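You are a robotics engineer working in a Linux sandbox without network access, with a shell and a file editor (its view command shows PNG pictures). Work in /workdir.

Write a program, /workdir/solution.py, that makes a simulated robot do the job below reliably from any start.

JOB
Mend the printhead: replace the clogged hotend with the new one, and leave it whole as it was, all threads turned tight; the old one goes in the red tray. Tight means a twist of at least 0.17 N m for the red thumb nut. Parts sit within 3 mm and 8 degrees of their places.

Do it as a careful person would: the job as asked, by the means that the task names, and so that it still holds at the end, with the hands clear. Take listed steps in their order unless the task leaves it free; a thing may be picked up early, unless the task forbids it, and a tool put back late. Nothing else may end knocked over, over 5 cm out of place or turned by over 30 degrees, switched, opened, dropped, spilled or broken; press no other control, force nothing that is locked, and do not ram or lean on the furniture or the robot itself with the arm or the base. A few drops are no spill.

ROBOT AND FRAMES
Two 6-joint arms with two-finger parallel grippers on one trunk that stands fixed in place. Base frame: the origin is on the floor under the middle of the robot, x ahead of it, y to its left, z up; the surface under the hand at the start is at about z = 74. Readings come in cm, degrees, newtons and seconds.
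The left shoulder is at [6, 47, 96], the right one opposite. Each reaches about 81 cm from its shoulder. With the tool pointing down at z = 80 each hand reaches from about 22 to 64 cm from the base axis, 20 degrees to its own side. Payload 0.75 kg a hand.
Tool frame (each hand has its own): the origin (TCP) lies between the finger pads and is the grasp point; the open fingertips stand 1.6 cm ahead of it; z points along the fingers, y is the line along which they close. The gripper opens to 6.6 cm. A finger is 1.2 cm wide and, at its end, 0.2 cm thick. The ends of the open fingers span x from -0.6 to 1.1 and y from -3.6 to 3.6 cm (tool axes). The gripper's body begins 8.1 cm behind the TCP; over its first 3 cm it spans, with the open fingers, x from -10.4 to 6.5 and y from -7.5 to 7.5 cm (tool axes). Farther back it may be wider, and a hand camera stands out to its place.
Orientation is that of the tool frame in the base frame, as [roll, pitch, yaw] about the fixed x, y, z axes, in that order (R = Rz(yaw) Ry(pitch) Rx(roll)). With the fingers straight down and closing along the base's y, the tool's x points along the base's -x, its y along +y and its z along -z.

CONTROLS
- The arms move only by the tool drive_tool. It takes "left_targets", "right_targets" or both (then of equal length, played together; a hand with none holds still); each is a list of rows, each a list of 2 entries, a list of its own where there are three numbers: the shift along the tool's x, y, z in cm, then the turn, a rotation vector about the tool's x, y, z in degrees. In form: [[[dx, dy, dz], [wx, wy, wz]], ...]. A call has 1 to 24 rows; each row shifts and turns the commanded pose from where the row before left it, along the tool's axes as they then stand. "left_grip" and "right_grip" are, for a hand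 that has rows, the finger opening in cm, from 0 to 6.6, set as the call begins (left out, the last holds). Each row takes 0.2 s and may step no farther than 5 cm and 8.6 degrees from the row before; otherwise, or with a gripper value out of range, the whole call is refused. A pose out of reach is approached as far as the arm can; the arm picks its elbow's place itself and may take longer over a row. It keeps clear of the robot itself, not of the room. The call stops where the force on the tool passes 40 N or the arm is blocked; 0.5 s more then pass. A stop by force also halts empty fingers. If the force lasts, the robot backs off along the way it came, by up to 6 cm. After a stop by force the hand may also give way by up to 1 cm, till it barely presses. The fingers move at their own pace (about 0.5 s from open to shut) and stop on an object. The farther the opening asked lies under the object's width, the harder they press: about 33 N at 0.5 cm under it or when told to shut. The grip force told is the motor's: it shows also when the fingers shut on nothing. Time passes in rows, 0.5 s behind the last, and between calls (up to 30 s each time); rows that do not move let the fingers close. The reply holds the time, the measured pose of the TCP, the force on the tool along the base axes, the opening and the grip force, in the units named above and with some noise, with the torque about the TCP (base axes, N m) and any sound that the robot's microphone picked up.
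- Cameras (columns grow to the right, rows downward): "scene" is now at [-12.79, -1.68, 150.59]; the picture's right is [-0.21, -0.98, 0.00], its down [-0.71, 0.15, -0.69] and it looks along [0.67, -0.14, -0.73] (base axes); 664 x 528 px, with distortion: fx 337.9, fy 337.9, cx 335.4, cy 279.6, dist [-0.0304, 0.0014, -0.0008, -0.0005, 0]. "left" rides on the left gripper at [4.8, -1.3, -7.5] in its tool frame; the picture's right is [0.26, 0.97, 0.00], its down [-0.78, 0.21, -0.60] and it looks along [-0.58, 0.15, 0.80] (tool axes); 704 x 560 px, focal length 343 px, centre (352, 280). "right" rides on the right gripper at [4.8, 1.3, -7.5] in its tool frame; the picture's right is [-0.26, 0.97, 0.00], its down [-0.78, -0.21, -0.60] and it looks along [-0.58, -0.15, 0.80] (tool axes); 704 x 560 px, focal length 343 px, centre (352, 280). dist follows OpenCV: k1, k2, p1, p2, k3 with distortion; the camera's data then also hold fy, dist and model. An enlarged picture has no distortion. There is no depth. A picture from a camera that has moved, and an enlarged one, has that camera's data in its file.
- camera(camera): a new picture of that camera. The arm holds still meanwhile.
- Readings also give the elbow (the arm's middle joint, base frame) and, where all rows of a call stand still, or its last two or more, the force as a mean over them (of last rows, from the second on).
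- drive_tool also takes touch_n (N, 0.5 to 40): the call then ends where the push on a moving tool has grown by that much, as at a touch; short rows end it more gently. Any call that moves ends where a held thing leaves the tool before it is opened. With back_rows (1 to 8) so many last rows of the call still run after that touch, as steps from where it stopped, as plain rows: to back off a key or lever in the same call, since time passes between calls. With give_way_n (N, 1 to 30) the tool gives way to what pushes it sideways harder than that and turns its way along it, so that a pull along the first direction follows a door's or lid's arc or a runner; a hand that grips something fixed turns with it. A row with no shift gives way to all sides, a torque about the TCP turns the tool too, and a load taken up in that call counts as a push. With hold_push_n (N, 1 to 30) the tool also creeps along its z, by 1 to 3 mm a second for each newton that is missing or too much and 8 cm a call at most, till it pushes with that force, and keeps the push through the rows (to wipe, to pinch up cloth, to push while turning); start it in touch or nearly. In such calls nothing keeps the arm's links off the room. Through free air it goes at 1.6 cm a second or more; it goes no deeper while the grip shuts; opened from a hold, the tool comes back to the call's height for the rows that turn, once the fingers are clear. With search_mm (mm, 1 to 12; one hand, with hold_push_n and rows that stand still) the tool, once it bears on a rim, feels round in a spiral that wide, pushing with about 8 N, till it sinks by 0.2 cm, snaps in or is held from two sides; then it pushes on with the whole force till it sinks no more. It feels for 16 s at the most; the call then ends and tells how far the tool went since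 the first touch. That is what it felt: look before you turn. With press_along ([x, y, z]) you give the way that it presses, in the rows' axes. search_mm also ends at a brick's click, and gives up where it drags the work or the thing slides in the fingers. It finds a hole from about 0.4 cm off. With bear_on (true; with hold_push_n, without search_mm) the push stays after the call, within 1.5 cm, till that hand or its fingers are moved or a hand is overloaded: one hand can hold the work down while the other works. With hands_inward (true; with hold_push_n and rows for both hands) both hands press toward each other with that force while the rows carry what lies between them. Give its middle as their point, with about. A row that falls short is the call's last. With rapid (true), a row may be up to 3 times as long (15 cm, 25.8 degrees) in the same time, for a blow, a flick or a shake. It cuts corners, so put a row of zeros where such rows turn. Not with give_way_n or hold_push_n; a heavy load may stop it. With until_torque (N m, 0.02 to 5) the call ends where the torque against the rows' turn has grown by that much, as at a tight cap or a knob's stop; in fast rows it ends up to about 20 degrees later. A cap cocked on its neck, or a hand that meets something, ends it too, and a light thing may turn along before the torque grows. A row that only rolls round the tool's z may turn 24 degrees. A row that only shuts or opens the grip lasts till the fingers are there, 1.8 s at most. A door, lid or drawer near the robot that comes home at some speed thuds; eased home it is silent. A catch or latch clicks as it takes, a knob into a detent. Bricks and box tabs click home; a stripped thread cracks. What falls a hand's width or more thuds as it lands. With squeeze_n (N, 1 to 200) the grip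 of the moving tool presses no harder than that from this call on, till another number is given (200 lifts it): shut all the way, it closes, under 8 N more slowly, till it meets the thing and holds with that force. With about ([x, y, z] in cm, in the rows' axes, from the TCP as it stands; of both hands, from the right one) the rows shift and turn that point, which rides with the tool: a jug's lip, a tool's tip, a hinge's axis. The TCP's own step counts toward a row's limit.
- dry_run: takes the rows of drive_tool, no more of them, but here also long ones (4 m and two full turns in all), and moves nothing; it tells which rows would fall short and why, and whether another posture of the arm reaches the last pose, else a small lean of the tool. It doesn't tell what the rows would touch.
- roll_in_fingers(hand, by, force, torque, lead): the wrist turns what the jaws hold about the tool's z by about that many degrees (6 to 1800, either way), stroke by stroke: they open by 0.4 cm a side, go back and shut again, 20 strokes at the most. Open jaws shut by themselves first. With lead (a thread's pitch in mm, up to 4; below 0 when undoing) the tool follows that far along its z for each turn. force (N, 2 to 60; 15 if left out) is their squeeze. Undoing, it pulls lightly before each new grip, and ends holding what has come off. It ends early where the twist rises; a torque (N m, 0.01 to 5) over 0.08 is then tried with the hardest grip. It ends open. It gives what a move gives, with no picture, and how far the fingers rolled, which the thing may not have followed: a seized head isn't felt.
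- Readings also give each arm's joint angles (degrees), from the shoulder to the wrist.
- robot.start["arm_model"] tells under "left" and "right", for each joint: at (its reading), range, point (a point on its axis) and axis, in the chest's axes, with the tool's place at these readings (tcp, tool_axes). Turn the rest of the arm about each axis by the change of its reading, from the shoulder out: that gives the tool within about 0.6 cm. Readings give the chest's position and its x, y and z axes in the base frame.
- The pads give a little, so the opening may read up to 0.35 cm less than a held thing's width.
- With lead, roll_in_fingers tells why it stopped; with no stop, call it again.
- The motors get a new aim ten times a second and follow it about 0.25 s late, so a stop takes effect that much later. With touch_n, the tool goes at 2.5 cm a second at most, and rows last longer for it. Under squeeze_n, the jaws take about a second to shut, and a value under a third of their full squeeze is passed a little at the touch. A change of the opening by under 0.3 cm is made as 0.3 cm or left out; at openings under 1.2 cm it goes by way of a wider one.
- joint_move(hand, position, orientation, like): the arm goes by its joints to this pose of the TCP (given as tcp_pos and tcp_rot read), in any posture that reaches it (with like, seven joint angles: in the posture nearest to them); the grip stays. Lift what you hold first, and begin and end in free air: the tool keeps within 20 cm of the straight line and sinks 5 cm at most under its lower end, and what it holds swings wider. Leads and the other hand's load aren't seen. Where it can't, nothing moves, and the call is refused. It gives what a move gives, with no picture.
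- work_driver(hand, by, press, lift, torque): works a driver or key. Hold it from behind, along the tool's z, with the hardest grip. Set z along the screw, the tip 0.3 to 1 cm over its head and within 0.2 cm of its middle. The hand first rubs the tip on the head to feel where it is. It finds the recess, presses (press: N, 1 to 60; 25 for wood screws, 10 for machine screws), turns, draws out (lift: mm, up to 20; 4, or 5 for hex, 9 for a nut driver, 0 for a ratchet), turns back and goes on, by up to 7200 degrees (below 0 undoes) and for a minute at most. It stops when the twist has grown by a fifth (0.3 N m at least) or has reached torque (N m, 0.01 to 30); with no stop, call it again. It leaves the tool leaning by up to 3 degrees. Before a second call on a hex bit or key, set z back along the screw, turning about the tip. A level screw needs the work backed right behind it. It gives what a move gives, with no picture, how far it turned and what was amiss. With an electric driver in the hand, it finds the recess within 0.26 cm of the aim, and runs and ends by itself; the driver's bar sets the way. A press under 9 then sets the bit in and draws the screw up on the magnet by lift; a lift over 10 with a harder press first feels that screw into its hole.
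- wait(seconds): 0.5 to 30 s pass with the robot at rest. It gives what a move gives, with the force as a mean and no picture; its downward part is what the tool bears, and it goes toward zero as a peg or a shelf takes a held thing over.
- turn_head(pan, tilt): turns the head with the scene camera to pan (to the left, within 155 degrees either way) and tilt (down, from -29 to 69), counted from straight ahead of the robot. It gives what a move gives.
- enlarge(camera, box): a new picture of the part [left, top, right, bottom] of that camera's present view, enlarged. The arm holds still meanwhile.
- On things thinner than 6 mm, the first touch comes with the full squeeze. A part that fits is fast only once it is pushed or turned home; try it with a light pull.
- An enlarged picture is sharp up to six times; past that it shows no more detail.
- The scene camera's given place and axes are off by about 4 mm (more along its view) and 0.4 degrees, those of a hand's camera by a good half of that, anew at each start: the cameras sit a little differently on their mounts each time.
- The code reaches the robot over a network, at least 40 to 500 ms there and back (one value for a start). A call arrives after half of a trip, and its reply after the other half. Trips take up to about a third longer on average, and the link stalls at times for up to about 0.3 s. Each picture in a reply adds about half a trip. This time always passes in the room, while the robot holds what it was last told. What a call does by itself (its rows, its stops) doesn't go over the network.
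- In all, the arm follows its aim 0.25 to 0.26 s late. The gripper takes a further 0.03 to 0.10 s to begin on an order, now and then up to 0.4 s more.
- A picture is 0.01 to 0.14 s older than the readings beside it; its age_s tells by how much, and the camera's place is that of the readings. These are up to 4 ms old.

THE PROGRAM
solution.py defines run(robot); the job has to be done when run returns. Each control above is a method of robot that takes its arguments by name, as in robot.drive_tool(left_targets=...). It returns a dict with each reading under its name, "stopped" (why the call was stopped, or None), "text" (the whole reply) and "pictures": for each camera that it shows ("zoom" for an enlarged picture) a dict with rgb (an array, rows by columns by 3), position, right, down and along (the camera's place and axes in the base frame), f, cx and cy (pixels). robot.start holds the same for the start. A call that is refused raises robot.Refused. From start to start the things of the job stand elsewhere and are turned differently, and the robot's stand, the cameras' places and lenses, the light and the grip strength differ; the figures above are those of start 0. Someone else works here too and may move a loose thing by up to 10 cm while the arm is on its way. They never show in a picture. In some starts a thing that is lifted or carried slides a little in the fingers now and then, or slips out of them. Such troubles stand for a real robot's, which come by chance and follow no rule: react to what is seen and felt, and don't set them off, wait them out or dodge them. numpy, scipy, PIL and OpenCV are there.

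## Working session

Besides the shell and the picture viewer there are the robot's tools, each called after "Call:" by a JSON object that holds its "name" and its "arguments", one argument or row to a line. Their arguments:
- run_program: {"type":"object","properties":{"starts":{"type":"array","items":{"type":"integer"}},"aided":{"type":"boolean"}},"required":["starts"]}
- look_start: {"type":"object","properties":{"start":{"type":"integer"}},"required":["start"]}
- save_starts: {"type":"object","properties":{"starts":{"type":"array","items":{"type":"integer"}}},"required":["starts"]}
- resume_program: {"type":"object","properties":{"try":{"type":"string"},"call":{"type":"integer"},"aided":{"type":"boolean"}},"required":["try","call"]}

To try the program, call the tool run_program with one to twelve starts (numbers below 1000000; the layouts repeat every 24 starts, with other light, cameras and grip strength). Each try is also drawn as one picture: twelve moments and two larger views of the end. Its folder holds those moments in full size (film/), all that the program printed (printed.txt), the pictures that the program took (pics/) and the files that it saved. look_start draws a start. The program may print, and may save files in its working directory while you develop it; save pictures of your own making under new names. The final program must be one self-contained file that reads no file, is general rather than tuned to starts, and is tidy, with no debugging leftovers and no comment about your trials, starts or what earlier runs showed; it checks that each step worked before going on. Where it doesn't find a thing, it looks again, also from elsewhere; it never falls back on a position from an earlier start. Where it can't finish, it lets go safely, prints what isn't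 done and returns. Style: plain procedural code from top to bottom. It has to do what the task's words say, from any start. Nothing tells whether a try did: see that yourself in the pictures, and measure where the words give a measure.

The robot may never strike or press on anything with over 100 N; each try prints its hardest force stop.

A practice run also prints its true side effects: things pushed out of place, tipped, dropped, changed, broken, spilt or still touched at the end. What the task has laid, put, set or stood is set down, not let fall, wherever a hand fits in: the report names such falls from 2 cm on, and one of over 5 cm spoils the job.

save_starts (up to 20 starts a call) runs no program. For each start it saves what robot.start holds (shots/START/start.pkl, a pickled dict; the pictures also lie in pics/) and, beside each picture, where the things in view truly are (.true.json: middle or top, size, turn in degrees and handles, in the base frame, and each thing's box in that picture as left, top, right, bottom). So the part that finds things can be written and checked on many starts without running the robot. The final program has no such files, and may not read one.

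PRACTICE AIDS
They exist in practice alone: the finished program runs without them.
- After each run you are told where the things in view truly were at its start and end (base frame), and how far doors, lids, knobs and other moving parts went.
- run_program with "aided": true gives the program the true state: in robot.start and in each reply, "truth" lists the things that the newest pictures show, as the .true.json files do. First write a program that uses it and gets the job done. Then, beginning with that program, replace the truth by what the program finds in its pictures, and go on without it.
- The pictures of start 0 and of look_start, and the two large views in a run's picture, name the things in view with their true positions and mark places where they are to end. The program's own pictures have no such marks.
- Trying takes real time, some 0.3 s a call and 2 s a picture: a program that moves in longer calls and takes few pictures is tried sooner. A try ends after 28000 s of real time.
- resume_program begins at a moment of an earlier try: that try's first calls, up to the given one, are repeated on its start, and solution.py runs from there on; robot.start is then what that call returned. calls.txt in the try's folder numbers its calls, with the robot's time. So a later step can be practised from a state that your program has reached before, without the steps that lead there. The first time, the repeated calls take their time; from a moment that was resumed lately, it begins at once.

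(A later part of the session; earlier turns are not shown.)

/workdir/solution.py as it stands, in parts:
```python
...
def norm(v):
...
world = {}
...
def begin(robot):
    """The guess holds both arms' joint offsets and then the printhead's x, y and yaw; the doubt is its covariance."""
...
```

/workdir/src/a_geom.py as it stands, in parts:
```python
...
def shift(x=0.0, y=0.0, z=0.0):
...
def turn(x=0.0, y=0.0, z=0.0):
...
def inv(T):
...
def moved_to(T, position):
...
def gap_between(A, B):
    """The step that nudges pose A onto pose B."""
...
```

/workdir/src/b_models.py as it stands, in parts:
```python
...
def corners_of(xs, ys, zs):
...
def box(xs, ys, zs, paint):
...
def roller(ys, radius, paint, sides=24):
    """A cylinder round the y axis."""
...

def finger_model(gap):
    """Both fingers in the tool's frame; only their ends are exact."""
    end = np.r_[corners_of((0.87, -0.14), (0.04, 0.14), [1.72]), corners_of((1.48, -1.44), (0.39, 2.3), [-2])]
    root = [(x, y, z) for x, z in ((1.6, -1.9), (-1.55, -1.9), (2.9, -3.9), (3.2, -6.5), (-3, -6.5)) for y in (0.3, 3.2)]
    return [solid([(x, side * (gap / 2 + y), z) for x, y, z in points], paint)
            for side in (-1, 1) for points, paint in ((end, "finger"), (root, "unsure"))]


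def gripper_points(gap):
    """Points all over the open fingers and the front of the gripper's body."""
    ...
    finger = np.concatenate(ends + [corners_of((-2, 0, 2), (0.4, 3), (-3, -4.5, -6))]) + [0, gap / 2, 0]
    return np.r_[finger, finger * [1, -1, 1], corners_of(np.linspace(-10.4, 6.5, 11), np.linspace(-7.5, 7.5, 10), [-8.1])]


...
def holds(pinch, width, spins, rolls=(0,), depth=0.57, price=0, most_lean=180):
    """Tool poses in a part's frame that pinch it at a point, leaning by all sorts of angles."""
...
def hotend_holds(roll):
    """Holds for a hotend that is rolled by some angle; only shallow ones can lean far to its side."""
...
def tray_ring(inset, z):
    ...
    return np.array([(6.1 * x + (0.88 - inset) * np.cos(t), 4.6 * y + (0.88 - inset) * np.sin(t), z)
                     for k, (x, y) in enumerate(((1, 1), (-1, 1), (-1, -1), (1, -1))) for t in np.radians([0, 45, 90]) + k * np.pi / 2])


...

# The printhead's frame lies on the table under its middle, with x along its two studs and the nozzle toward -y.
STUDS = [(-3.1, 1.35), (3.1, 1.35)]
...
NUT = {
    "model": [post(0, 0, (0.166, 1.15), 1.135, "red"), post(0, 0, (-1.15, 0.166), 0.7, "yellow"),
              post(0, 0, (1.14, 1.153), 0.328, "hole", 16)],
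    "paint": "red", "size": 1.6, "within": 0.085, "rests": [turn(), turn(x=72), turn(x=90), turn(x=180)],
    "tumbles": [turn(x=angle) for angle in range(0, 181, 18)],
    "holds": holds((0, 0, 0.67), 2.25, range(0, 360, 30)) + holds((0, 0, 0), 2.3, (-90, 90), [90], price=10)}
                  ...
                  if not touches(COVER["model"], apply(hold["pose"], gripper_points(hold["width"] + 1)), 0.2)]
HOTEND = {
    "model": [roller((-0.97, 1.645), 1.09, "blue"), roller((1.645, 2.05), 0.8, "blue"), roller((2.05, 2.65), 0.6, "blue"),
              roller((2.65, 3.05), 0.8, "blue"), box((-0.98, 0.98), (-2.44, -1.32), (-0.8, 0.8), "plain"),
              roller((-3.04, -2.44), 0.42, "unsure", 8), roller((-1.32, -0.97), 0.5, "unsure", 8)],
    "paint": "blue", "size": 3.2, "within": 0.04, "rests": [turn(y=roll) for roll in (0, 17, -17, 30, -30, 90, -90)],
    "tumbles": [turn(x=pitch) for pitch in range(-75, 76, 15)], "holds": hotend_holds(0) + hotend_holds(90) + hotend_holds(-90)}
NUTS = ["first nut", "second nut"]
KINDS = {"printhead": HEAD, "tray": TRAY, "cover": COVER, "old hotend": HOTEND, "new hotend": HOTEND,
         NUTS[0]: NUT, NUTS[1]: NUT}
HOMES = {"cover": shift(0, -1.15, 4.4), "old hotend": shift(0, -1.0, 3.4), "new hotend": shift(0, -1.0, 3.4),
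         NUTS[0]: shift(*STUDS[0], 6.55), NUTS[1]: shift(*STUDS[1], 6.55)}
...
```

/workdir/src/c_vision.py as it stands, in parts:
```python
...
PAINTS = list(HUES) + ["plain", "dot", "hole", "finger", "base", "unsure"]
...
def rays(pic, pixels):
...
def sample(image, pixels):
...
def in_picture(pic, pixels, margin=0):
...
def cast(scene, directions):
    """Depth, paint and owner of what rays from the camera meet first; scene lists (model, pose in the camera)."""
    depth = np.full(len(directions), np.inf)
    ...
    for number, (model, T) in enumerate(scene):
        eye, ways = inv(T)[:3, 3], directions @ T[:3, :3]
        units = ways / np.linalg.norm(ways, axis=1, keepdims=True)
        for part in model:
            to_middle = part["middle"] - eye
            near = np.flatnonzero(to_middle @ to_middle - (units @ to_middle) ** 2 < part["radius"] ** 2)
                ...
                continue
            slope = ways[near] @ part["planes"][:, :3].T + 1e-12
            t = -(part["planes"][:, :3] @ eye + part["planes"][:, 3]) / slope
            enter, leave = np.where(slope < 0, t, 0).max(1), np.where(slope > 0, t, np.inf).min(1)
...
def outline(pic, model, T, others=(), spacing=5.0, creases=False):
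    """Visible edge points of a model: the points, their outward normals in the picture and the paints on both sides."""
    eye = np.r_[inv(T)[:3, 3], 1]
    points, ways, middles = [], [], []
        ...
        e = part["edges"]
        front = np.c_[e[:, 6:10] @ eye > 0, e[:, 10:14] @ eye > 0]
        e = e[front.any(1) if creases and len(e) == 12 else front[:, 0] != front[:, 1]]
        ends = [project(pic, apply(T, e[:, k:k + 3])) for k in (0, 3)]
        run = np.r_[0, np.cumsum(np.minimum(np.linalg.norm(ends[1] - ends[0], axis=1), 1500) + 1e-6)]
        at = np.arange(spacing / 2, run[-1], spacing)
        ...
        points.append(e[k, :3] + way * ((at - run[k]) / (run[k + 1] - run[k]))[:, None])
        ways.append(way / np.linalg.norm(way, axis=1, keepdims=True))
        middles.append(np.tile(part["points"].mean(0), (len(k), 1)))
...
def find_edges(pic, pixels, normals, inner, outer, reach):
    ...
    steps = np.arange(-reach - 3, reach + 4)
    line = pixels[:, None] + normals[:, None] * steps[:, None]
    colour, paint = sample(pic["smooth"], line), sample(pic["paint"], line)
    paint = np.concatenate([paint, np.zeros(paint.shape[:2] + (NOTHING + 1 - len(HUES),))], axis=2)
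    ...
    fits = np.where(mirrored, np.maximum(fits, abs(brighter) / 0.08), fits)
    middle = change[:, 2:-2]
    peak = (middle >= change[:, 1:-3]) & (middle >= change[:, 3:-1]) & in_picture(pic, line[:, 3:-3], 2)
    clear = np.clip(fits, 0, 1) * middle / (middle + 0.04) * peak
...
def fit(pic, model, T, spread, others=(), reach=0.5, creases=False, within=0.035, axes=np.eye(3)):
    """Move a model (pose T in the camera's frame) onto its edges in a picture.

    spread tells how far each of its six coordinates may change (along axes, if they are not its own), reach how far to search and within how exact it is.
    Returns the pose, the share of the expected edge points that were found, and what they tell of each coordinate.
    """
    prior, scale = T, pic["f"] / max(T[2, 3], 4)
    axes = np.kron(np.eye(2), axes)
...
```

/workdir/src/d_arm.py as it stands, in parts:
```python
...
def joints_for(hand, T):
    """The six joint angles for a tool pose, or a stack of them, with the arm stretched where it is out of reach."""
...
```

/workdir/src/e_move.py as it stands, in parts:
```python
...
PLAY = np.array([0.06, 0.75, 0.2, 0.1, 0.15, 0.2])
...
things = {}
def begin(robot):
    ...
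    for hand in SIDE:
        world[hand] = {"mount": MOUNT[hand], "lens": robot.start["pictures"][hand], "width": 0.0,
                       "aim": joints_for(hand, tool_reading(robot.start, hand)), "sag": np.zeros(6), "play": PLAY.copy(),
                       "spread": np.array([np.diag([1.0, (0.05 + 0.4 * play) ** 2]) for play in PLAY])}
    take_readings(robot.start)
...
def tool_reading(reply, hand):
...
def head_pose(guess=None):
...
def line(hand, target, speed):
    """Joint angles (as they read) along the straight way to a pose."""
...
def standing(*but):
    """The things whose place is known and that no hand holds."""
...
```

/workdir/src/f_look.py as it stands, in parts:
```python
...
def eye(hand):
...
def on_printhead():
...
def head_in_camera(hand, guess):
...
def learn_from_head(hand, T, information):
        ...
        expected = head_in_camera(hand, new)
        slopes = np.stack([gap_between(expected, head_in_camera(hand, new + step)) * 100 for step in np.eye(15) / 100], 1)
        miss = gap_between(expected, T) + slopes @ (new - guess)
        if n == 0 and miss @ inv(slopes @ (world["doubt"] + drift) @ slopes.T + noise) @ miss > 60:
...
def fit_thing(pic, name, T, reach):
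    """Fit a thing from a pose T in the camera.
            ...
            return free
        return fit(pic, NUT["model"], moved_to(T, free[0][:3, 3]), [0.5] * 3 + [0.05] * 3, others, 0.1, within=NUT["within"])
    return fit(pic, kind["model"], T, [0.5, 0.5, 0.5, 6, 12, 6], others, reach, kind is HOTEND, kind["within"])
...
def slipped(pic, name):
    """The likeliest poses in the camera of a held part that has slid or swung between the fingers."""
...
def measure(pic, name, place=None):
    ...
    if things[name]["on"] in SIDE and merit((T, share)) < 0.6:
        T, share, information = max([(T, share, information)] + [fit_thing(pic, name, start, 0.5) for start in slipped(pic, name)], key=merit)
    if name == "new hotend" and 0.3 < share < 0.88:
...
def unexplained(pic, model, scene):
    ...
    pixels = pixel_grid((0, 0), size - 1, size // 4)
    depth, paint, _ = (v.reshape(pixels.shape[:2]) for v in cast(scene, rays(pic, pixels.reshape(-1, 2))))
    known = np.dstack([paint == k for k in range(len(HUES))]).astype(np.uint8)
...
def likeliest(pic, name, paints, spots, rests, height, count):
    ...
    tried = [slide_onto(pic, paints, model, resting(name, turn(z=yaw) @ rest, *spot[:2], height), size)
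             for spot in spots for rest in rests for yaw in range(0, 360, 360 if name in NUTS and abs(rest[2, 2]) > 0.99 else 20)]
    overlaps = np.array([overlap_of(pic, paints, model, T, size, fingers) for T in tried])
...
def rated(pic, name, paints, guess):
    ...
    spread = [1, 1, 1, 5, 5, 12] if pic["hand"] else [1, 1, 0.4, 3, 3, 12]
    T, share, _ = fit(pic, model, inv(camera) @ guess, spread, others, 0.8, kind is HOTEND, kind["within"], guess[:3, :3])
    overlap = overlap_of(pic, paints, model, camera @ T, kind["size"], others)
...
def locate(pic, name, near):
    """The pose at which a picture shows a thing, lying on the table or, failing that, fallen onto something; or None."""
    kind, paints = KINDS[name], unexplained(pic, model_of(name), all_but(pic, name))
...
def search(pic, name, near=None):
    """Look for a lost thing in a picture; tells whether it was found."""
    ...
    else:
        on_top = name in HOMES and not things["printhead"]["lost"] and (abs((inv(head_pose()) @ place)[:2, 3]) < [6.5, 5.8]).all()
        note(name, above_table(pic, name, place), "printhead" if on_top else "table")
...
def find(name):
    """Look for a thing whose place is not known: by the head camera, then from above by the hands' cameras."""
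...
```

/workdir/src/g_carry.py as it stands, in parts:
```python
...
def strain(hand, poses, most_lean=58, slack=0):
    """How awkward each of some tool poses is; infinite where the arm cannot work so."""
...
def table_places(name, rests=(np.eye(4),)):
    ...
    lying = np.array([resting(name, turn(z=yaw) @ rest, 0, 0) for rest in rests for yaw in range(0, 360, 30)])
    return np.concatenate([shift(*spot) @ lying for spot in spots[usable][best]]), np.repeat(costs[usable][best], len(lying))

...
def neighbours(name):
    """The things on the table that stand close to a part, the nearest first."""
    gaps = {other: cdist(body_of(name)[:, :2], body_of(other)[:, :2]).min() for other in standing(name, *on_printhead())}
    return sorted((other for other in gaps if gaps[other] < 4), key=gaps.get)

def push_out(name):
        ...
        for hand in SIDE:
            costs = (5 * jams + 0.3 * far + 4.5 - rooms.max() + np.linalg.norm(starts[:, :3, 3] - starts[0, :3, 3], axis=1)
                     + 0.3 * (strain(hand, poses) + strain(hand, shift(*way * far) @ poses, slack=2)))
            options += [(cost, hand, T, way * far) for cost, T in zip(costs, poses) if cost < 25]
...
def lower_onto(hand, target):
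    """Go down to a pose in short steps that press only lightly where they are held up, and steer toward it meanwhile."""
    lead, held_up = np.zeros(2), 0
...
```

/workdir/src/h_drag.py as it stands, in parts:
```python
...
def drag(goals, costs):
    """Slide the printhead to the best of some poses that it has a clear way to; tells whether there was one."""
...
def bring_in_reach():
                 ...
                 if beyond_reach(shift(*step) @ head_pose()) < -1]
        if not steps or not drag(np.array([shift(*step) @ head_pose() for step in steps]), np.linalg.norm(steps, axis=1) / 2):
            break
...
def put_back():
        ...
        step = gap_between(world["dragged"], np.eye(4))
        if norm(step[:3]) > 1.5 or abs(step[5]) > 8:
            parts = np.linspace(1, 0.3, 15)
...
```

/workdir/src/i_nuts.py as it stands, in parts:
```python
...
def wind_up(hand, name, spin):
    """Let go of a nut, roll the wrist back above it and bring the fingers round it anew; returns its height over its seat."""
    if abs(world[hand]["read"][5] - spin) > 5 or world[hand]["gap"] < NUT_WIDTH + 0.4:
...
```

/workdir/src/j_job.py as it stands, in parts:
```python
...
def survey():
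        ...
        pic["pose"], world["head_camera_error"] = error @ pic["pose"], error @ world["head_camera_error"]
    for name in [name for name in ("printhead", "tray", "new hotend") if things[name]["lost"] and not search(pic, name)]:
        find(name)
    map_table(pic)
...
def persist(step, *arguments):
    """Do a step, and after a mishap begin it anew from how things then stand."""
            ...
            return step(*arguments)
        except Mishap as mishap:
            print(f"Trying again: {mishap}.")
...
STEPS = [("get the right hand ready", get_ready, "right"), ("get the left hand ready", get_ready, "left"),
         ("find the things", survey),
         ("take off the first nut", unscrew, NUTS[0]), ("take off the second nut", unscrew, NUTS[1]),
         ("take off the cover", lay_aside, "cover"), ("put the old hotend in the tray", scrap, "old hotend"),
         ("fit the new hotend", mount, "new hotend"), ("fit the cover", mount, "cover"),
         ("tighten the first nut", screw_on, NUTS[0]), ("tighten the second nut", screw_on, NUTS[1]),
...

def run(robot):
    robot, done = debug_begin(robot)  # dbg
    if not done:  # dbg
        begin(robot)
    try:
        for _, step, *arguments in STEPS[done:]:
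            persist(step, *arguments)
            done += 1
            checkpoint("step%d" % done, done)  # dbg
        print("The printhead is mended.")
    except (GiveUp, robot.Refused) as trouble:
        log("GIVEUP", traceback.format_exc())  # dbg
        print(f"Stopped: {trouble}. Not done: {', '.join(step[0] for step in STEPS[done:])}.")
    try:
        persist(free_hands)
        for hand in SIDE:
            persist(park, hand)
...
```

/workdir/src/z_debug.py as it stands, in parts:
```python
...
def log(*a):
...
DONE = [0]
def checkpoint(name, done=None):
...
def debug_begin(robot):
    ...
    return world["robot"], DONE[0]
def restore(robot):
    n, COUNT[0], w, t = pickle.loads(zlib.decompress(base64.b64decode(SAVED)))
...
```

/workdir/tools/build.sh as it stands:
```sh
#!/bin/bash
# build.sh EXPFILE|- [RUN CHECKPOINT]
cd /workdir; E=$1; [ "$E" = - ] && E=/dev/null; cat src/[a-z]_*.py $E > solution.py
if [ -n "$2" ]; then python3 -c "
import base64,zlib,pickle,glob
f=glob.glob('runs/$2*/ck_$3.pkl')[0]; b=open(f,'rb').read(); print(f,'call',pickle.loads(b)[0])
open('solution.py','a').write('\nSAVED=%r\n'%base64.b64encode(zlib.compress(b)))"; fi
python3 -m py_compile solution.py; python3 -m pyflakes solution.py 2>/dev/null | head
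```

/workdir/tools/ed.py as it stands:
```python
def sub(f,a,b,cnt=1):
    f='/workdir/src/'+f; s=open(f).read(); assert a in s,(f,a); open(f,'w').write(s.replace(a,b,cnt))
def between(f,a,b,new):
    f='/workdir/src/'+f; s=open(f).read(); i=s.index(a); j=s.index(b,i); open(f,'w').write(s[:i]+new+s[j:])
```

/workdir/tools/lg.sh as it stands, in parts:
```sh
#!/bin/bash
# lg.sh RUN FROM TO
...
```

Call:
{"name": "resume_program", "arguments": {
  "try": "034_start55",
  "call": 400,
  "aided": true
}}

```text
start 55: the program ran to its end; ended at 646 s after 56 calls; force stops 0; side effects: none; picture: runs/035_start55/film.png
truly, at the start (base frame, cm): printhead middle [42.2, 11.0, 77.1], turned -68.0 degrees; new hotend middle [43.7, 41.9, 75.7], turned -30.0 degrees; fan cover middle [42.1, 10.9, 78.1], turned -68.0 degrees; red thumb nut middle [42.3, 14.4, 80.6], turned -68.0 degrees; red thumb nut middle [44.7, 8.7, 80.6], turned -68.0 degrees; clogged hotend middle [41.3, 10.6, 77.4], turned -68.0 degrees; red tray top [39.6, -8.5, 74.4], turned -83.0 degrees; red tray middle [39.6, -8.5, 75.2], turned -83.0 degrees; spares board middle [47.5, 42.5, 75.1], turned -103.0 degrees; printhead leaflet middle [74.9, 10.2, 87.3], turned -88.0 degrees
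truly, at the end (base frame, cm): printhead middle [41.9, 11.1, 77.1], turned -66.0 degrees; new hotend middle [41.1, 10.8, 77.4], turned -66.0 degrees; fan cover middle [41.8, 11.0, 78.1], turned -66.0 degrees; red thumb nut middle [41.9, 14.5, 80.6], turned -173.0 degrees; red thumb nut middle [44.4, 8.9, 80.6], turned 154.0 degrees; clogged hotend middle [39.5, -5.5, 75.5], turned -98.0 degrees; red tray top [39.6, -8.5, 74.4], turned -83.0 degrees; red tray middle [39.6, -8.5, 75.2], turned -83.0 degrees; printhead leaflet middle [74.9, 10.2, 87.3], turned -88.0 degrees; spares board middle [47.5, 42.5, 75.1], turned -103.0 degrees; orange t-shirt middle [61.1, -47.2, 77.6], its own corners (two of the hem, then the upper outer ends) [[61.6, -55.1, 74.5], [60.7, -47.9, 74.5], [70.9, -42.2, 74.5], [53.4, -52.7, 74.5]], the middle of its top edge [63.4, -38.8, 74.9], 21% lying open; laundry bin middle [62.0, -47.5, 78.2], turned 0.0 degrees
first nut left 2:-0.25 6:-0.23 11:-0.22 15:-0.18 19:-0.13 23:-0.07 28:-0.10 31:-0.06 35:-0.06 39:-0.05 43:-0.02 47:-0.08 52:-0.07 56:-0.07 60:-0.04 63:-0.06
second nut left 2:-0.37 6:-0.33 11:-0.25 15:-0.25 19:-0.22 24:-0.14 27:-0.11 32:-0.02 36:-0.09 40:-0.06 44:-0.06 48:-0.02 52:-0.06 56:-0.05 60:-0.03 64:-0.07
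```

```bash
cd /workdir; tools/lg.sh 034_start55 332 341 200; tools/lg.sh 034_start55 393 400 200; tools/lg.sh 035_start55 401 416 200
```

```text
 332 484.9 l 1 pos [41.47 14.82 82.09] spin 64 F [0.9, -3.3, -0.4] Tz 0.06 gap 2.21 33N 
 333 485.8 l 1 pos [41.46 14.8 82.1 ] spin 41 F [2.0, -3.1, -0.6] Tz 0.08 gap 2.21 33N 
 334 486.6 l 1 pos [41.45 14.77 82.09] spin 18 F [0.2, -2.8, -0.6] Tz 0.03 gap 2.21 33N 
 335 487.5 l 1 pos [41.43 14.75 82.09] spin -5 F [-0.7, 0.0, -0.9] Tz 0.05 gap 2.21 34N 
 336 488.3 l 1 pos [41.41 14.73 82.08] spin -28 F [-1.8, 0.9, 0.8] Tz 0.10 gap 2.21 33N 
 337 489.1 l 1 pos [41.38 14.76 82.08] spin -49 F [-1.6, -0.4, 3.4] Tz 0.28 gap 2.21 34N 
 338 489.9 l 1 pos [41.39 14.78 82.08] spin -55 F [-1.9, -0.1, 2.8] Tz 0.40 gap 2.18 33N 
 338 489.9 twists [0.01 0.06 0.24 0.36]
 339 490.7 l 1 {'left_grip': 3.25} pos [41.43 14.81 82.06] spin -58 F [-1.8, 2.9, 1.2] Tz -0.02 gap 3.26 0N 
 340 492.3 l 5 pos [41.5 14.83 85.58] spin -57 F [0.3, -0.6, -4.5] Tz 0.01 gap 3.26 0N 
 341 492.3 [p073]
 341 492.3 measure printhead printhead 0.80 innov [-0.11 0.01 -0.01 -0.16 -0.34 0.31] [41.43 11.46 73.99]
 341 492.3 measure first nut printhead 0.89 innov [-0. 0.08 0.22 0. -0. 0. ] ('home', [-0.09, 0.03, 0.24, 0.0, 0.0, 66.16])
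 341 492.3 == checkpoint step10 cpu 23 tighten the first nut
 341 492.3 hold second nut left 2.25 0.01 lean 0.00 0.00 [43.95 9.13 80.55] tilt 0.00 0.00
 393 582.0 l 14 pos [44.08 8.98 84.55] spin 162 F [8.8, -10.5, -1.2] Tz -0.03 gap 3.30 0N 
 394 582.0 [p084]
 394 582.0 measure printhead printhead 0.98 innov [ 0.04 -0. -0.02 0.04 -0.24 0.06] [41.52 11.32 73.98]
 394 582.0 measure second nut printhead 0.97 innov [ 0.01 -0.01 -0.06 -0. -0. -0. ] ('home', [0.07, 0.0, 0.22, -0.0, -0.0, 66.32])
 395 583.8 l 4 pos [44.07 9.08 82.54] spin 163 F [1.8, -1.2, 2.3] Tz -0.01 gap 3.30 0N 
 395 583.8 height 0.18
 396 587.1 l 15 {'squeeze_n': 200, 'until_torque': 0.12, 'left_grip': 0.0} pos [43.91 9.11 82.4 ] spin -58 F [0.3, 1.1, -0.3] Tz -0.35 gap 2.18 33N stopped in row 13 (left hand): the torque grew by th
 397 587.9 l 1 pos [43.92 9.14 82.4 ] spin -61 F [-2.4, 2.6, 0.6] Tz 0.37 gap 2.18 33N 
 397 587.9 twists [0.22 0.35]
 398 588.7 l 1 {'left_grip': 3.25} pos [43.92 9.15 82.4 ] spin -64 F [-3.0, 3.5, 0.2] Tz 0.00 gap 3.30 0N 
 399 590.3 l 5 pos [43.94 9.21 86.25] spin -64 F [1.1, -1.4, -4.3] Tz -0.04 gap 3.30 0N 
 400 590.3 [p085]
 400 590.3 measure printhead printhead 0.97 innov [-0.11 0.01 0.02 -0.57 0.37 -0.11] [41.47 11.47 74.02]
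 400 590.3 measure second nut printhead 0.88 innov [-0.02 0.11 -0.11 0. -0. -0. ] ('home', [-0.03, 0.03, 0.1, 0.0, 0.0, 66.3])
 400 590.3 == checkpoint step11 cpu 26 tighten the second nut
 400 590.3 == checkpoint step12 cpu 26 put the printhead back
 401 591.9 l 4 {'left_grip': 6.6} pos [41.15 14.29 87.21] spin -64 F [7.1, -7.4, -1.1] Tz -0.04 gap 6.60 0N 
 402 593.9 l 6 {'left_grip': 3.25} pos [41.17 14.4 87.19] spin -163 F [6.2, -4.5, -1.9] Tz -0.02 gap 3.30 0N 
 403 593.9 [p086]
 403 593.9 measure printhead printhead 0.95 innov [ 0.08 -0.01 0.04 0.07 -0.01 0.01] [41.53 11.31 74.04]
 403 593.9 measure first nut printhead 0.94 innov [ 0. -0.11 -0.19 0. -0. 0. ] ('home', [0.02, -0.01, 0.04, 0.0, -0.0, 66.04])
 404 595.1 l 1 pos [41.45 14.9 84.32] spin -163 F [1.7, -0.5, 2.8] Tz 0.00 gap 3.30 0N 
 405 596.5 l 4 {'left_grip': 3.25} pos [41.5 15.02 86. ] spin -163 F [1.3, -1.8, -4.0] Tz 0.00 gap 3.30 0N 
 406 598.1 l 5 pos [41.55 15.02 86.27] spin -60 F [0.9, -0.8, -4.0] Tz 0.02 gap 3.30 0N 
 407 598.1 [p087]
 407 598.1 measure printhead printhead 0.75 innov [-0.03 -0.01 -0.03 -0.16 -0.74 0.18] [41.46 11.41 73.97]
 407 598.1 measure first nut printhead 0.94 innov [ 0.02 0.07 0.1 0. -0. -0. ] ('home', [-0.04, 0.03, 0.15, 0.0, 0.0, 66.2])
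 408 599.7 l 1 pos [41.36 14.76 83.98] spin -59 F [-1.6, 1.1, 1.8] Tz 0.03 gap 3.30 0N 
 409 601.1 l 4 pos [41.46 14.85 82.49] spin -60 F [0.8, -1.5, 3.7] Tz -0.07 gap 3.30 0N 
 410 602.1 l 1 {'squeeze_n': 200, 'left_grip': 0.0} pos [41.45 14.86 82.43] spin -60 F [-3.7, 2.0, 2.3] Tz 0.02 gap 2.18 33N 
 411 602.9 l 1 pos [41.42 14.87 82.41] spin -58 F [-3.9, 3.8, 2.8] Tz -0.25 gap 2.18 33N 
 412 603.7 l 1 pos [41.41 14.87 82.41] spin -54 F [-3.1, 3.5, 2.3] Tz -0.23 gap 2.18 33N 
 413 604.5 l 1 pos [41.41 14.86 82.41] spin -49 F [-3.1, 3.2, 4.5] Tz -0.22 gap 2.18 33N 
 414 605.4 l 1 pos [41.4 14.87 82.41] spin -45 F [-4.1, 2.3, 4.8] Tz -0.18 gap 2.18 33N 
 415 606.2 l 1 pos [41.39 14.86 82.4 ] spin -41 F [-3.2, 3.4, 4.5] Tz -0.13 gap 2.18 33N 
 416 607.0 l 1 pos [41.38 14.87 82.41] spin -37 F [-5.8, 4.2, 4.0] Tz -0.07 gap 2.18 33N 
```

```bash
cd /workdir
cat runs/02[3-8]_*/log.txt runs/034_*/log.txt | grep -o -i -E "(sound|heard|crack|thud|click)[^|]*" | sort | uniq -c | sort -rn | head; grep -h twists runs/02[3-8]_*/log.txt runs/034_*/log.txt | sed -e 's/.*\[//' -e 's/\]//' | awk '{print $NF}' | sort -n | uniq -c | tr '\n' ';'; echo; awk 'length>120 && !/# dbg$/' src/[a-y]_*.py | wc -l; python3 -m pyflakes --version; python3 -c "import vulture" 
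```

```text
      2 0.27;      2 0.28;      8 0.29;      9 0.3;      4 0.31;      9 0.32;      5 0.33;      5 0.34;     11 0.35;      8 0.36;      4 0.37;      2 0.38;      3 0.39;      1 0.4;      1 0.41;
22
python3.13: No module named pyflakes
Traceback (most recent call last):
  File "<string>", line 1, in <module>
    import vulture
ModuleNotFoundError: No module named 'vulture'
```

```bash
cd /workdir && grep -E "drag|MISHAP" runs/034_start53/log.txt | cut -c1-170; tools/lg.sh 034_start53 482 530 170 | grep -v "\[p" | head -60
```

```text
  29   47.6 drag left 3.00 lean 0.00 by [-7.  0.  0.] clear 2.20 2.00 3.69
 482  743.1 drag left 3.00 lean 0.00 by [7.08 0.27 0.  ] clear 2.80 1.25 1.06
 498  767.3 drag left 3.00 lean 0.00 by [-1.49 -1.37  0.  ] clear 0.25 0.25 0.11
 514  787.8 drag left 3.00 lean 0.00 by [-0.8  -1.42  0.  ] clear 0.75 0.70 0.29
 482 743.1 measure printhead printhead 1.00 innov [-0.1 -0.07 0. 0.69 -0.69 -0.47] [43.49 10.18 74. ]
 482 743.1 measure second nut printhead 1.00 innov [-0. -0.03 -0.1 0. -0. 0. ] ('home', [0.01, -0.01, -0.04, 0.0, -0.0, 103.36])
 482 743.1 == checkpoint step11 cpu 32 tighten the second nut
 482 743.1 drag left 3.00 lean 0.00 by [7.08 0.27 0. ] clear 2.80 1.25 1.06
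 483 745.1 l 4 {'left_grip': 6.6} pos [42.59 10.3 87.59] spin -56 F [8.6, -8.8, -1.8] Tz -0.02 gap 6.57 0N 
 484 745.1 measure printhead printhead 0.95 innov [-0.03 -0.02 0.09 -0.13 -0.03 -0.16] [43.44 10.22 74.09]
 485 746.8 l 3 {'left_grip': 4.0} pos [42.09 10.87 84.54] spin -56 F [0.2, -0.8, 1.7] Tz -0.01 gap 3.97 0N 
 486 746.8 measure printhead printhead 0.97 innov [-0. 0.04 -0.07 -0.32 0.2 0.05] [43.49 10.21 73.93]
 487 748.1 l 1 pos [42.19 10.57 83.54] spin -56 F [-6.2, 5.3, 2.2] Tz 0.04 gap 3.97 0N 
 488 749.6 l 4 pos [42.27 10.55 81.51] spin -56 F [0.2, 0.1, 3.3] Tz 0.03 gap 3.97 0N 
 489 750.5 l 1 pos [42.45 10.48 81.46] spin -56 F [-6.6, 5.6, 0.5] Tz -0.05 gap 3.97 0N 
 490 751.4 l 1 pos [42.47 10.44 81.55] spin -56 F [0.7, -1.5, -1.7] Tz 0.00 gap 3.97 0N 
 491 752.7 l 1 {'squeeze_n': 22, 'left_grip': 0.0} pos [42.42 10.44 81.55] spin -57 F [-0.9, 1.0, -0.1] Tz -0.03 gap 2.91 20N 
 492 756.6 l 16 pos [47.57 8.83 81.47] spin -65 F [-17.9, 9.8, 4.6] Tz -0.08 gap 2.91 20N 
 493 759.5 l 11 pos [48.29 9.04 81.46] spin -67 F [-18.5, 6.0, 2.9] Tz -0.03 gap 2.91 20N 
 494 762.8 l 13 pos [51.08 12.23 81.53] spin -69 F [-7.6, 4.9, -11.8] Tz -0.01 gap 2.91 20N 
 495 763.7 l 1 pos [51.23 12.41 81.55] spin -69 F [-8.7, 7.2, -0.3] Tz -0.03 gap 2.91 19N 
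 496 765.6 l 1 {'left_grip': 4.0} pos [51.21 12.43 81.52] spin -69 F [4.9, -3.2, 0.5] Tz 0.00 gap 4.00 0N 
 497 767.3 l 5 pos [51.23 12.08 85.29] spin -69 F [2.5, -1.3, -4.7] Tz -0.05 gap 4.00 0N 
 498 767.3 measure printhead printhead 0.94 innov [-0.23 0.14 0.06 -0.19 0.22 -0.63] [52.23 12.04 74.06]
 498 767.3 drag left 3.00 lean 0.00 by [-1.49 -1.37 0. ] clear 0.25 0.25 0.11
 499 768.8 l 1 {'left_grip': 6.6} pos [51.19 12.39 87.61] spin -69 F [10.4, -7.9, -0.8] Tz 0.03 gap 6.60 0N 
 500 768.8 measure printhead printhead 0.91 innov [ 0.01 -0.04 0.04 -0.14 0.27 -0.03] [52.18 12.04 74.04]
 501 770.5 l 3 {'left_grip': 4.0} pos [50.94 12.35 84.2 ] spin -69 F [2.0, -0.6, 2.6] Tz -0.01 gap 3.97 0N 
 502 770.5 measure printhead printhead 0.94 innov [-0.04 -0.01 -0.02 -0.13 0.04 0.11] [52.21 12.06 73.98]
 503 771.9 l 1 pos [50.99 12.33 83.58] spin -69 F [1.0, -0.4, 2.8] Tz 0.00 gap 3.97 0N 
 504 773.4 l 4 pos [51.23 12.51 81.33] spin -69 F [1.7, -1.4, 3.1] Tz 0.01 gap 3.97 0N 
 505 774.3 l 1 pos [51.2 12.37 81.71] spin -69 F [11.8, -8.9, -2.4] Tz 0.02 gap 3.97 0N 
 506 775.2 l 1 pos [51.24 12.35 81.74] spin -69 F [1.3, -1.4, -0.9] Tz -0.03 gap 3.97 0N 
 507 776.5 l 1 {'squeeze_n': 22, 'left_grip': 0.0} pos [51.2 12.35 81.8 ] spin -69 F [0.1, -1.6, 0.9] Tz -0.05 gap 2.91 19N 
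 508 778.4 l 6 pos [51.1 12.39 81.78] spin -67 F [11.7, -4.2, -4.3] Tz -0.28 gap 2.91 19N 
 509 780.9 l 9 pos [50.79 12.34 81.77] spin -65 F [18.0, -5.7, -3.8] Tz -0.14 gap 2.91 18N 
 510 783.8 l 11 pos [50.44 12.16 81.8 ] spin -63 F [-6.5, 17.6, 2.7] Tz -0.03 gap 2.91 19N 
 511 784.9 l 2 pos [50.41 12.13 81.8 ] spin -63 F [9.5, -7.8, 1.7] Tz 0.03 gap 2.91 19N 
 512 786.1 l 1 {'left_grip': 4.0} pos [50.38 12.15 81.8 ] spin -63 F [5.4, -4.6, -0.6] Tz 0.06 gap 4.00 0N 
 513 787.8 l 5 pos [50.3 12.08 85.33] spin -63 F [2.6, -0.8, -4.4] Tz 0.01 gap 4.00 0N 
 514 787.8 measure printhead printhead 0.95 innov [ 0.19 0.06 0.01 -0.25 0.3 -0.53] [51.54 11.88 74.01]
 514 787.8 drag left 3.00 lean 0.00 by [-0.8 -1.42 0. ] clear 0.75 0.70 0.29
 515 789.8 l 1 {'left_grip': 6.6} pos [50.57 12.14 87.42] spin -63 F [2.3, -0.8, -4.2] Tz -0.01 gap 6.60 0N 
 516 789.8 measure printhead printhead 0.92 innov [ 0.03 0.01 0.01 -0.05 0.14 -0.06] [51.55 11.83 74.01]
 517 791.4 l 2 {'left_grip': 4.0} pos [50.37 12.23 84.31] spin -64 F [0.2, -1.9, 2.7] Tz 0.01 gap 3.97 0N 
 518 791.4 measure printhead printhead 0.87 innov [-0.05 -0.03 -0.05 -0.24 0.06 0.04] [51.54 11.9 73.95]
 519 792.8 l 1 pos [50.41 12.13 83.62] spin -64 F [-0.3, 1.1, 3.4] Tz 0.01 gap 3.97 0N 
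 520 794.5 l 5 pos [50.39 12.32 81.49] spin -64 F [-1.2, 1.4, 2.5] Tz -0.02 gap 3.97 0N 
 521 795.4 l 1 pos [50.5 12.2 81.42] spin -64 F [-1.4, 0.5, 1.2] Tz -0.02 gap 3.97 0N 
 522 796.3 l 1 pos [50.51 12.19 81.24] spin -64 F [8.6, -5.8, -0.9] Tz 0.03 gap 3.97 0N 
 523 797.6 l 1 {'squeeze_n': 22, 'left_grip': 0.0} pos [50.5 12.19 81.24] spin -64 F [5.4, -5.0, -0.1] Tz -0.05 gap 2.91 19N 
 524 799.3 l 5 pos [50.53 12.18 81.23] spin -64 F [-13.5, 14.2, 4.6] Tz 0.30 gap 2.91 19N 
 525 801.4 l 7 pos [50.54 12.15 81.21] spin -64 F [-13.9, 19.0, 5.5] Tz 0.08 gap 2.91 19N 
 526 804.1 l 10 pos [50.55 11.77 81.22] spin -63 F [-5.0, 12.9, 5.1] Tz 0.05 gap 2.91 19N 
 527 805.0 l 1 pos [50.52 11.73 81.25] spin -63 F [-9.2, 8.6, -0.9] Tz -0.06 gap 2.91 19N 
 528 806.1 l 1 {'left_grip': 4.0} pos [50.67 11.61 81.53] spin -63 F [-4.8, 4.3, -1.5] Tz -0.02 gap 4.00 0N 
 529 807.8 l 5 pos [50.92 11.29 85.17] spin -63 F [2.5, -1.8, -3.5] Tz -0.03 gap 4.00 0N 
 530 807.8 measure printhead printhead 0.97 innov [ 0.09 0.06 0.03 -0.18 0.16 0.62] [51.63 11.5 74.03]
 530 807.8 == checkpoint step12 cpu 34 put the printhead back
```

```bash
cd /workdir && python3 - <<'E'
exec(open('tools/ed.py').read())
sub('h_drag.py','if norm(step[:3]) > 1.5 or abs(step[5]) > 8:','if norm(step[:3]) > 2.3 or abs(step[5]) > 12:')
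sub('j_job.py','''        except Mishap as mishap:''','''        except (Mishap, world["robot"].Refused) as mishap:''')
between('j_job.py','def run(robot):','    try:\n        persist(free_hands)','''def run(robot):
    robot = debug_begin(robot)[0]  # dbg
    begin(robot)
    for done, (_, step, *arguments) in enumerate(STEPS):
        if debug_skip(done): continue  # dbg
        try:
            persist(step, *arguments)
        except GiveUp as trouble:
            log("GIVEUP", traceback.format_exc())  # dbg
            print(f"Stopped: {trouble}. Not done: {', '.join(words for words, *_ in STEPS[done:])}.")
            break
        checkpoint("step%d" % (done + 1), done + 1)  # dbg
    else:
        print("The printhead is mended.")
''')
sub('j_job.py','''    except (GiveUp, robot.Refused) as trouble:
        print(f"The hands''','''    except GiveUp as trouble:
        print(f"The hands''')
sub('z_debug.py','def restore(robot):','''def debug_skip(done):
    if "SAVED" in globals() and done == 0: debug_begin(world["robot"].robot)
    return done < DONE[0]
def restore(robot):''')
E
cat > tools/final.sh <<'E'
#!/bin/bash
cd /workdir; cat src/[a-y]_*.py | grep -v '# dbg$' > solution.py; python3 -m py_compile solution.py; python3 tools/lint.py solution.py
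E
cat > tools/lint.py <<'E'
import ast,sys,builtins,collections
src=open(sys.argv[1]).read(); tree=ast.parse(src)
loads=collections.Counter(n.id for n in ast.walk(tree) if isinstance(n,ast.Name) and isinstance(n.ctx,ast.Load))
top=set()
for n in tree.body:
    if isinstance(n,(ast.FunctionDef,ast.ClassDef)): top.add(n.name)
    elif isinstance(n,ast.Assign): top|={m.id for t in n.targets for m in ast.walk(t) if isinstance(m,ast.Name) and isinstance(m.ctx,ast.Store)}
    elif isinstance(n,(ast.Import,ast.ImportFrom)): top|={a.asname or a.name for a in n.names}
print('unused top',[t for t in top if not loads[t] and t!='run'])
for f in [n for n in tree.body if isinstance(n,ast.FunctionDef)]:
    st={n.id for n in ast.walk(f) if isinstance(n,ast.Name) and isinstance(n.ctx,ast.Store)}|{a.arg for n in ast.walk(f) if isinstance(n,ast.arguments) for a in n.args+n.kwonlyargs+[x for x in (n.vararg,n.kwarg) if x]}|{n.name for n in ast.walk(f) if isinstance(n,(ast.FunctionDef,ast.ExceptHandler)) and n.name and n is not f}
    ld={n.id for n in ast.walk(f) if isinstance(n,ast.Name) and isinstance(n.ctx,ast.Load)}
    if st-ld-{'_'}: print(f.name,'unused',st-ld-{'_'})
    if ld-st-top-set(dir(builtins)): print(f.name,'UNDEFINED',ld-st-top-set(dir(builtins)))
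    if st&top: print(f.name,'shadows',st&top)
for k,l in enumerate(src.split('\n')):
    if len(l)>120: print('long',k+1,len(l),l.strip()[:60])
print(len(src.split('\n')),'lines')
E
chmod +x tools/final.sh; tools/final.sh
```

```text
unused top []
cast shadows {'eye'}
outline shadows {'eye', 'run'}
find_edges shadows {'line'}
unexplained unused {'depth'}
long 123 121 root = [(x, y, z) for x, z in ((1.6, -1.9), (-1.55, -1.9), (
long 133 122 return np.r_[finger, finger * [1, -1, 1], corners_of(np.lins
long 156 136 for k, (x, y) in enumerate(((1, 1), (-1, 1), (-1, -1), (1, -
long 203 122 "model": [roller((-0.97, 1.645), 1.09, "blue"), roller((1.64
long 207 128 "tumbles": [turn(x=pitch) for pitch in range(-75, 76, 15)], 
long 337 124 fits = np.where(dark, brighter / 0.08, np.where(coloured, st
long 352 154 spread tells how far each of its six coordinates may change 
long 429 121 "aim": joints_for(hand, tool_reading(robot.start, hand)), "s
long 760 122 slopes = np.stack([gap_between(expected, head_in_camera(hand
long 785 125 return fit(pic, NUT["model"], moved_to(T, free[0][:3, 3]), [
long 838 142 T, share, information = max([(T, share, information)] + [fit
long 921 130 for spot in spots for rest in rests for yaw in range(0, 360,
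long 930 122 T, share, _ = fit(pic, model, inv(camera) @ guess, spread, o
long 937 121 """The pose at which a picture shows a thing, lying on the t
long 963 130 on_top = name in HOMES and not things["printhead"]["lost"] a
long 1134 125 return np.concatenate([shift(*spot) @ lying for spot in spot
long 1296 121 gaps = {other: cdist(body_of(name)[:, :2], body_of(other)[:,
long 1313 123 costs = (5 * jams + 0.3 * far + 4.5 - rooms.max() + np.linal
long 1379 121 """Go down to a pose in short steps that press only lightly 
long 1513 126 if not steps or not drag(np.array([shift(*step) @ head_pose(
long 1566 126 """Let go of a nut, roll the wrist back above it and bring t
long 1712 121 for name in [name for name in ("printhead", "tray", "new hot
1778 lines
```

```bash
cd /workdir && cp -r src old/src_035 && cat > /tmp/e1.py <<'E'
exec(open('/workdir/tools/ed.py').read())
sub('a_geom.py' if 'def finger_model' in open('/workdir/src/a_geom.py').read() else 'b_models.py','''    root = [(x, y, z) for x, z in ((1.6, -1.9), (-1.55, -1.9), (2.9, -3.9), (3.2, -6.5), (-3, -6.5)) for y in (0.3, 3.2)]
''','''    root = [(x, y, z) for x, z in ((1.6, -1.9), (-1.55, -1.9), (2.9, -3.9), (3.2, -6.5), (-3, -6.5))
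            for y in (0.3, 3.2)]
''')
sub('b_models.py','''    return np.r_[finger, finger * [1, -1, 1], corners_of(np.linspace(-10.4, 6.5, 11), np.linspace(-7.5, 7.5, 10), [-8.1])]
''','''    front = corners_of(np.linspace(-10.4, 6.5, 11), np.linspace(-7.5, 7.5, 10), [-8.1])
    return np.r_[finger, finger * [1, -1, 1], front]
''')
sub('b_models.py','''(1, -1))) for t in np.radians''','''(1, -1)))
                     for t in np.radians''')
between('b_models.py','HOTEND = {','NUTS = [','''HOTEND = {
    "model": [roller((-0.97, 1.645), 1.09, "blue"), roller((1.645, 2.05), 0.8, "blue"),
              roller((2.05, 2.65), 0.6, "blue"), roller((2.65, 3.05), 0.8, "blue"),
              box((-0.98, 0.98), (-2.44, -1.32), (-0.8, 0.8), "plain"),
              roller((-3.04, -2.44), 0.42, "unsure", 8), roller((-1.32, -0.97), 0.5, "unsure", 8)],
    "paint": "blue", "size": 3.2, "within": 0.04, "rests": [turn(y=roll) for roll in (0, 17, -17, 30, -30, 90, -90)],
    "tumbles": [turn(x=pitch) for pitch in range(-75, 76, 15)],
    "holds": hotend_holds(0) + hotend_holds(90) + hotend_holds(-90)}
''')
sub('b_models.py','''# The printhead's frame lies''','''# A kind of thing has a model, a main paint, a rough radius (size) and how exact its model is (within); the ways in
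# which it rests on a table, those in which it may lie after a fall onto something (tumbles), and its holds.
# The printhead's frame lies''')
sub('c_vision.py','''        eye, ways = inv(T)[:3, 3], directions''','''        origin, ways = inv(T)[:3, 3], directions''')
sub('c_vision.py','part["middle"] - eye','part["middle"] - origin')
sub('c_vision.py','[:, :3] @ eye + part','[:, :3] @ origin + part')
sub('c_vision.py','    eye = np.r_[inv(T)[:3, 3], 1]','    origin = np.r_[inv(T)[:3, 3], 1]')
sub('c_vision.py','e[:, 6:10] @ eye > 0, e[:, 10:14] @ eye > 0','e[:, 6:10] @ origin > 0, e[:, 10:14] @ origin > 0')
between('c_vision.py','        run = np.r_[0,','        ways.append(','''        along = np.r_[0, np.cumsum(np.minimum(np.linalg.norm(ends[1] - ends[0], axis=1), 1500) + 1e-6)]
        at = np.arange(spacing / 2, along[-1], spacing)
        k = np.searchsorted(along, at) - 1
        way = e[k, 3:6] - e[k, :3]
        points.append(e[k, :3] + way * ((at - along[k]) / (along[k + 1] - along[k]))[:, None])
''')
sub('c_vision.py','''    line = pixels[:, None] + normals[:, None] * steps[:, None]
    colour, paint = sample(pic["smooth"], line), sample(pic["paint"], line)''','''    across = pixels[:, None] + normals[:, None] * steps[:, None]
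    colour, paint = sample(pic["smooth"], across), sample(pic["paint"], across)''')
sub('c_vision.py','in_picture(pic, line[:, 3:-3], 2)','in_picture(pic, across[:, 3:-3], 2)')
between('c_vision.py','    fits = np.where(dark,','    middle = change','''    shiny = np.isin(inner, [PAINTS.index("blue"), PAINTS.index("plain")])
    mirrored = (shiny & (outer == PAINTS.index("red")))[:, None]
    fits = np.select([dark, coloured, light], [brighter / 0.08, step / 0.7, -brighter / 0.08], abs(brighter) / 0.08)
    fits = np.where(mirrored, np.maximum(fits, abs(brighter) / 0.08), fits)
''')
between('c_vision.py','    spread tells how far','    """\n    prior','''    spread tells how far each of its six coordinates may change (along axes, if they are not its own), reach how
    far to search and within how exact the model is.  Returns the pose, the share of the expected edge points that
    were found, and what they tell of each coordinate.
''')
sub('e_move.py','''"width": 0.0,
                       "aim": joints_for(hand, tool_reading(robot.start, hand)), "sag": np.zeros(6), "play": PLAY.copy(),''','''"width": 0.0,
                       "aim": joints_for(hand, tool_reading(robot.start, hand)),
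                       "sag": np.zeros(6), "play": PLAY.copy(),''')
sub('f_look.py','''        slopes = np.stack([gap_between(expected, head_in_camera(hand, new + step)) * 100 for step in np.eye(15) / 100], 1)''','''        slopes = np.stack([gap_between(expected, head_in_camera(hand, new + step)) * 100
                           for step in np.eye(15) / 100], axis=1)''')
sub('f_look.py','''        return fit(pic, NUT["model"], moved_to(T, free[0][:3, 3]), [0.5] * 3 + [0.05] * 3, others, 0.1, within=NUT["within"])''','''        T = moved_to(T, free[0][:3, 3])
        return fit(pic, NUT["model"], T, [0.5, 0.5, 0.5, 0.05, 0.05, 0.05], others, 0.1, within=NUT["within"])''')
sub('f_look.py','''        T, share, information = max([(T, share, information)] + [fit_thing(pic, name, start, 0.5) for start in slipped(pic, name)], key=merit)''','''        for start in slipped(pic, name):
            T, share, information = max((T, share, information), fit_thing(pic, name, start, 0.5), key=merit)''')
sub('f_look.py','''    depth, paint, _ = (v.reshape(pixels.shape[:2]) for v in cast(scene, rays(pic, pixels.reshape(-1, 2))))''','''    paint = cast(scene, rays(pic, pixels.reshape(-1, 2)))[1].reshape(pixels.shape[:2])''')
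sub('f_look.py','''             for spot in spots for rest in rests for yaw in range(0, 360, 360''','''             for spot in spots for rest in rests
             for yaw in range(0, 360, 360''')
sub('f_look.py','''    T, share, _ = fit(pic, model, inv(camera) @ guess, spread, others, 0.8, kind is HOTEND, kind["within"], guess[:3, :3])''','''    T = inv(camera) @ guess
    T, share, _ = fit(pic, model, T, spread, others, 0.8, kind is HOTEND, kind["within"], guess[:3, :3])''')
sub('f_look.py','''"""The pose at which a picture shows a thing, lying on the table or, failing that, fallen onto something; or None."""''','''"""The pose at which a picture shows a thing, lying on the table or else fallen onto something; or None."""''')
sub('f_look.py','''        on_top = name in HOMES and not things["printhead"]["lost"] and (abs((inv(head_pose()) @ place)[:2, 3]) < [6.5, 5.8]).all()''','''        over_head = (abs((inv(head_pose()) @ place)[:2, 3]) < [6.5, 5.8]).all()
        on_top = over_head and name in HOMES and not things["printhead"]["lost"]''')
sub('g_carry.py','''    return np.concatenate([shift(*spot) @ lying for spot in spots[usable][best]]), np.repeat(costs[usable][best], len(lying))''','''    poses = np.concatenate([shift(*spot) @ lying for spot in spots[usable][best]])
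    return poses, np.repeat(costs[usable][best], len(lying))''')
sub('g_carry.py','''.min() for other in standing(name, *on_printhead())}''','''.min()
            for other in standing(name, *on_printhead())}''')
sub('g_carry.py','''            costs = (5 * jams + 0.3 * far + 4.5 - rooms.max() + np.linalg.norm(starts[:, :3, 3] - starts[0, :3, 3], axis=1)
                     + 0.3 * (strain(hand, poses) + strain(hand, shift(*way * far) @ poses, slack=2)))''','''            costs = 0.3 * (far + strain(hand, poses) + strain(hand, shift(*way * far) @ poses, slack=2))
            costs += 5 * jams + 4.5 - rooms.max() + np.linalg.norm(starts[:, :3, 3] - starts[0, :3, 3], axis=1)''')
sub('g_carry.py','''"""Go down to a pose in short steps that press only lightly where they are held up, and steer toward it meanwhile."""''','''"""Steer down to a pose in short steps, which press only lightly where they are held up."""''')
sub('h_drag.py','''        if not steps or not drag(np.array([shift(*step) @ head_pose() for step in steps]), np.linalg.norm(steps, axis=1) / 2):''','''        goals = np.array([shift(*step) @ head_pose() for step in steps])
        if not steps or not drag(goals, np.linalg.norm(steps, axis=1) / 2):''')
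sub('i_nuts.py','''"""Let go of a nut, roll the wrist back above it and bring the fingers round it anew; returns its height over its seat."""''','''"""Let go of a nut, roll the wrist back and bring the fingers round it anew; returns its height over its seat."""''')
sub('j_job.py','''    for name in [name for name in ("printhead", "tray", "new hotend") if things[name]["lost"] and not search(pic, name)]:
        find(name)''','''    wanted = [name for name in ("printhead", "tray", "new hotend") if things[name]["lost"]]
    for name in [name for name in wanted if not search(pic, name)]:
        find(name)''')
E
python3 /tmp/e1.py && tools/final.sh; cat tools/reg.py | head -30
```

```text
unused top []
1798 lines
# re-measure the pictures of runs with the present code; prints where the result differs from the log
exec(open('/workdir/tools/vis.py').read())
import re
log=lambda *a:None
last=[None]
def debug_measure(pic,name,expected,T,share): last[0]=(share,gap_between(expected,T))
only=None; n=0
for g in sys.argv[1:]:
  if g.startswith('='): only=g[1:]; continue
  for run in sorted(glob.glob('/workdir/runs/'+g)):
    todo={};p=None
    for l in open(run+'/log.txt'):
        m=re.search(r'\[(p\d+)\]',l)
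        if m: p=m.group(1); todo[p]=[]
        if 'guess' in l: p=None
        m=re.search(r'measure (.*) (table|printhead|left|right) ([\d.]+) innov \[(.*?)\]',l)
        if m and p and (not only or only in m.group(1)): todo[p].append((m.group(1),float(m.group(3)),np.array(m.group(4).split(),float)))
    for p,items in list(todo.items())[:130]:
        if not items: continue
        d,pic=load(run+'/'+p+'.pkl')
        if only and len(items)==1 and things[items[0][0]]['on']=='printhead' or only and pic['f']<800 and not things['printhead']['lost'] and norm((head_pose()-tool(pic['hand']))[:2,3])<8: measure(pic,'printhead')
        for name,share,innov in items:
            measure(pic,name); s,g=last[0]; n+=1
            if norm((g-innov)[:3])>0.15 or norm((g-innov)[3:5 if name in NUTS else 6])>4 or s<0.6:
                tr=[(t['tilt'],t['yaw']) for t in d['truth'] or [] if 'centre' in t and 'tilt' in t and norm(np.array(t['centre'])-place_of(name)[:3,3])<1.5 and t['name'][-3:]==name[-3:]]
                print(run[-11:],p,name,things[name]['on'],'was %.2f'%share,innov.round(1),'now %.2f'%s,g.round(1),'tilt %.0f yaw %.0f'%(tilt(place_of(name)),heading(place_of(name)[:3,0])),tr,flush=True)
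print(n,'measures')
```

```bash
cd /workdir; python3 tools/reg.py 034_start51 2>&1 | cut -c1-200 | tail -8; python3 tools/mock.py 0 5 2>&1 | cut -c1-200; tools/build.sh -
```

```text
136 measures
layout 0     drag left 3.00 lean 8.00 by [-9.  1.  0.] clear 2.80 1.75 4.73
    drag left 3.00 lean 8.00 by [ 9. -1.  0.] clear 1.75 1.75 0.21
The printhead is mended.
   sim 412 s, 223 calls, cpu 2.0 left over [0. 0.] cov:l0/0 old:l32/32 new:l0/0 cov:l0/0 fir:l0/0 sec:l0/0
layout 5     drag left 3.00 lean 0.00 by [-5.  1.  0.] clear 2.75 2.00 2.65
    drag left 3.00 lean 0.00 by [ 5. -1.  0.] clear 2.15 2.00 0.10
The printhead is mended.
   sim 441 s, 243 calls, cpu 6.0 left over [-0.  0.] cov:l0/0 old:l0/0 old:r8/8 new:l0/0 cov:l0/0 fir:l0/0 sec:l0/0
```

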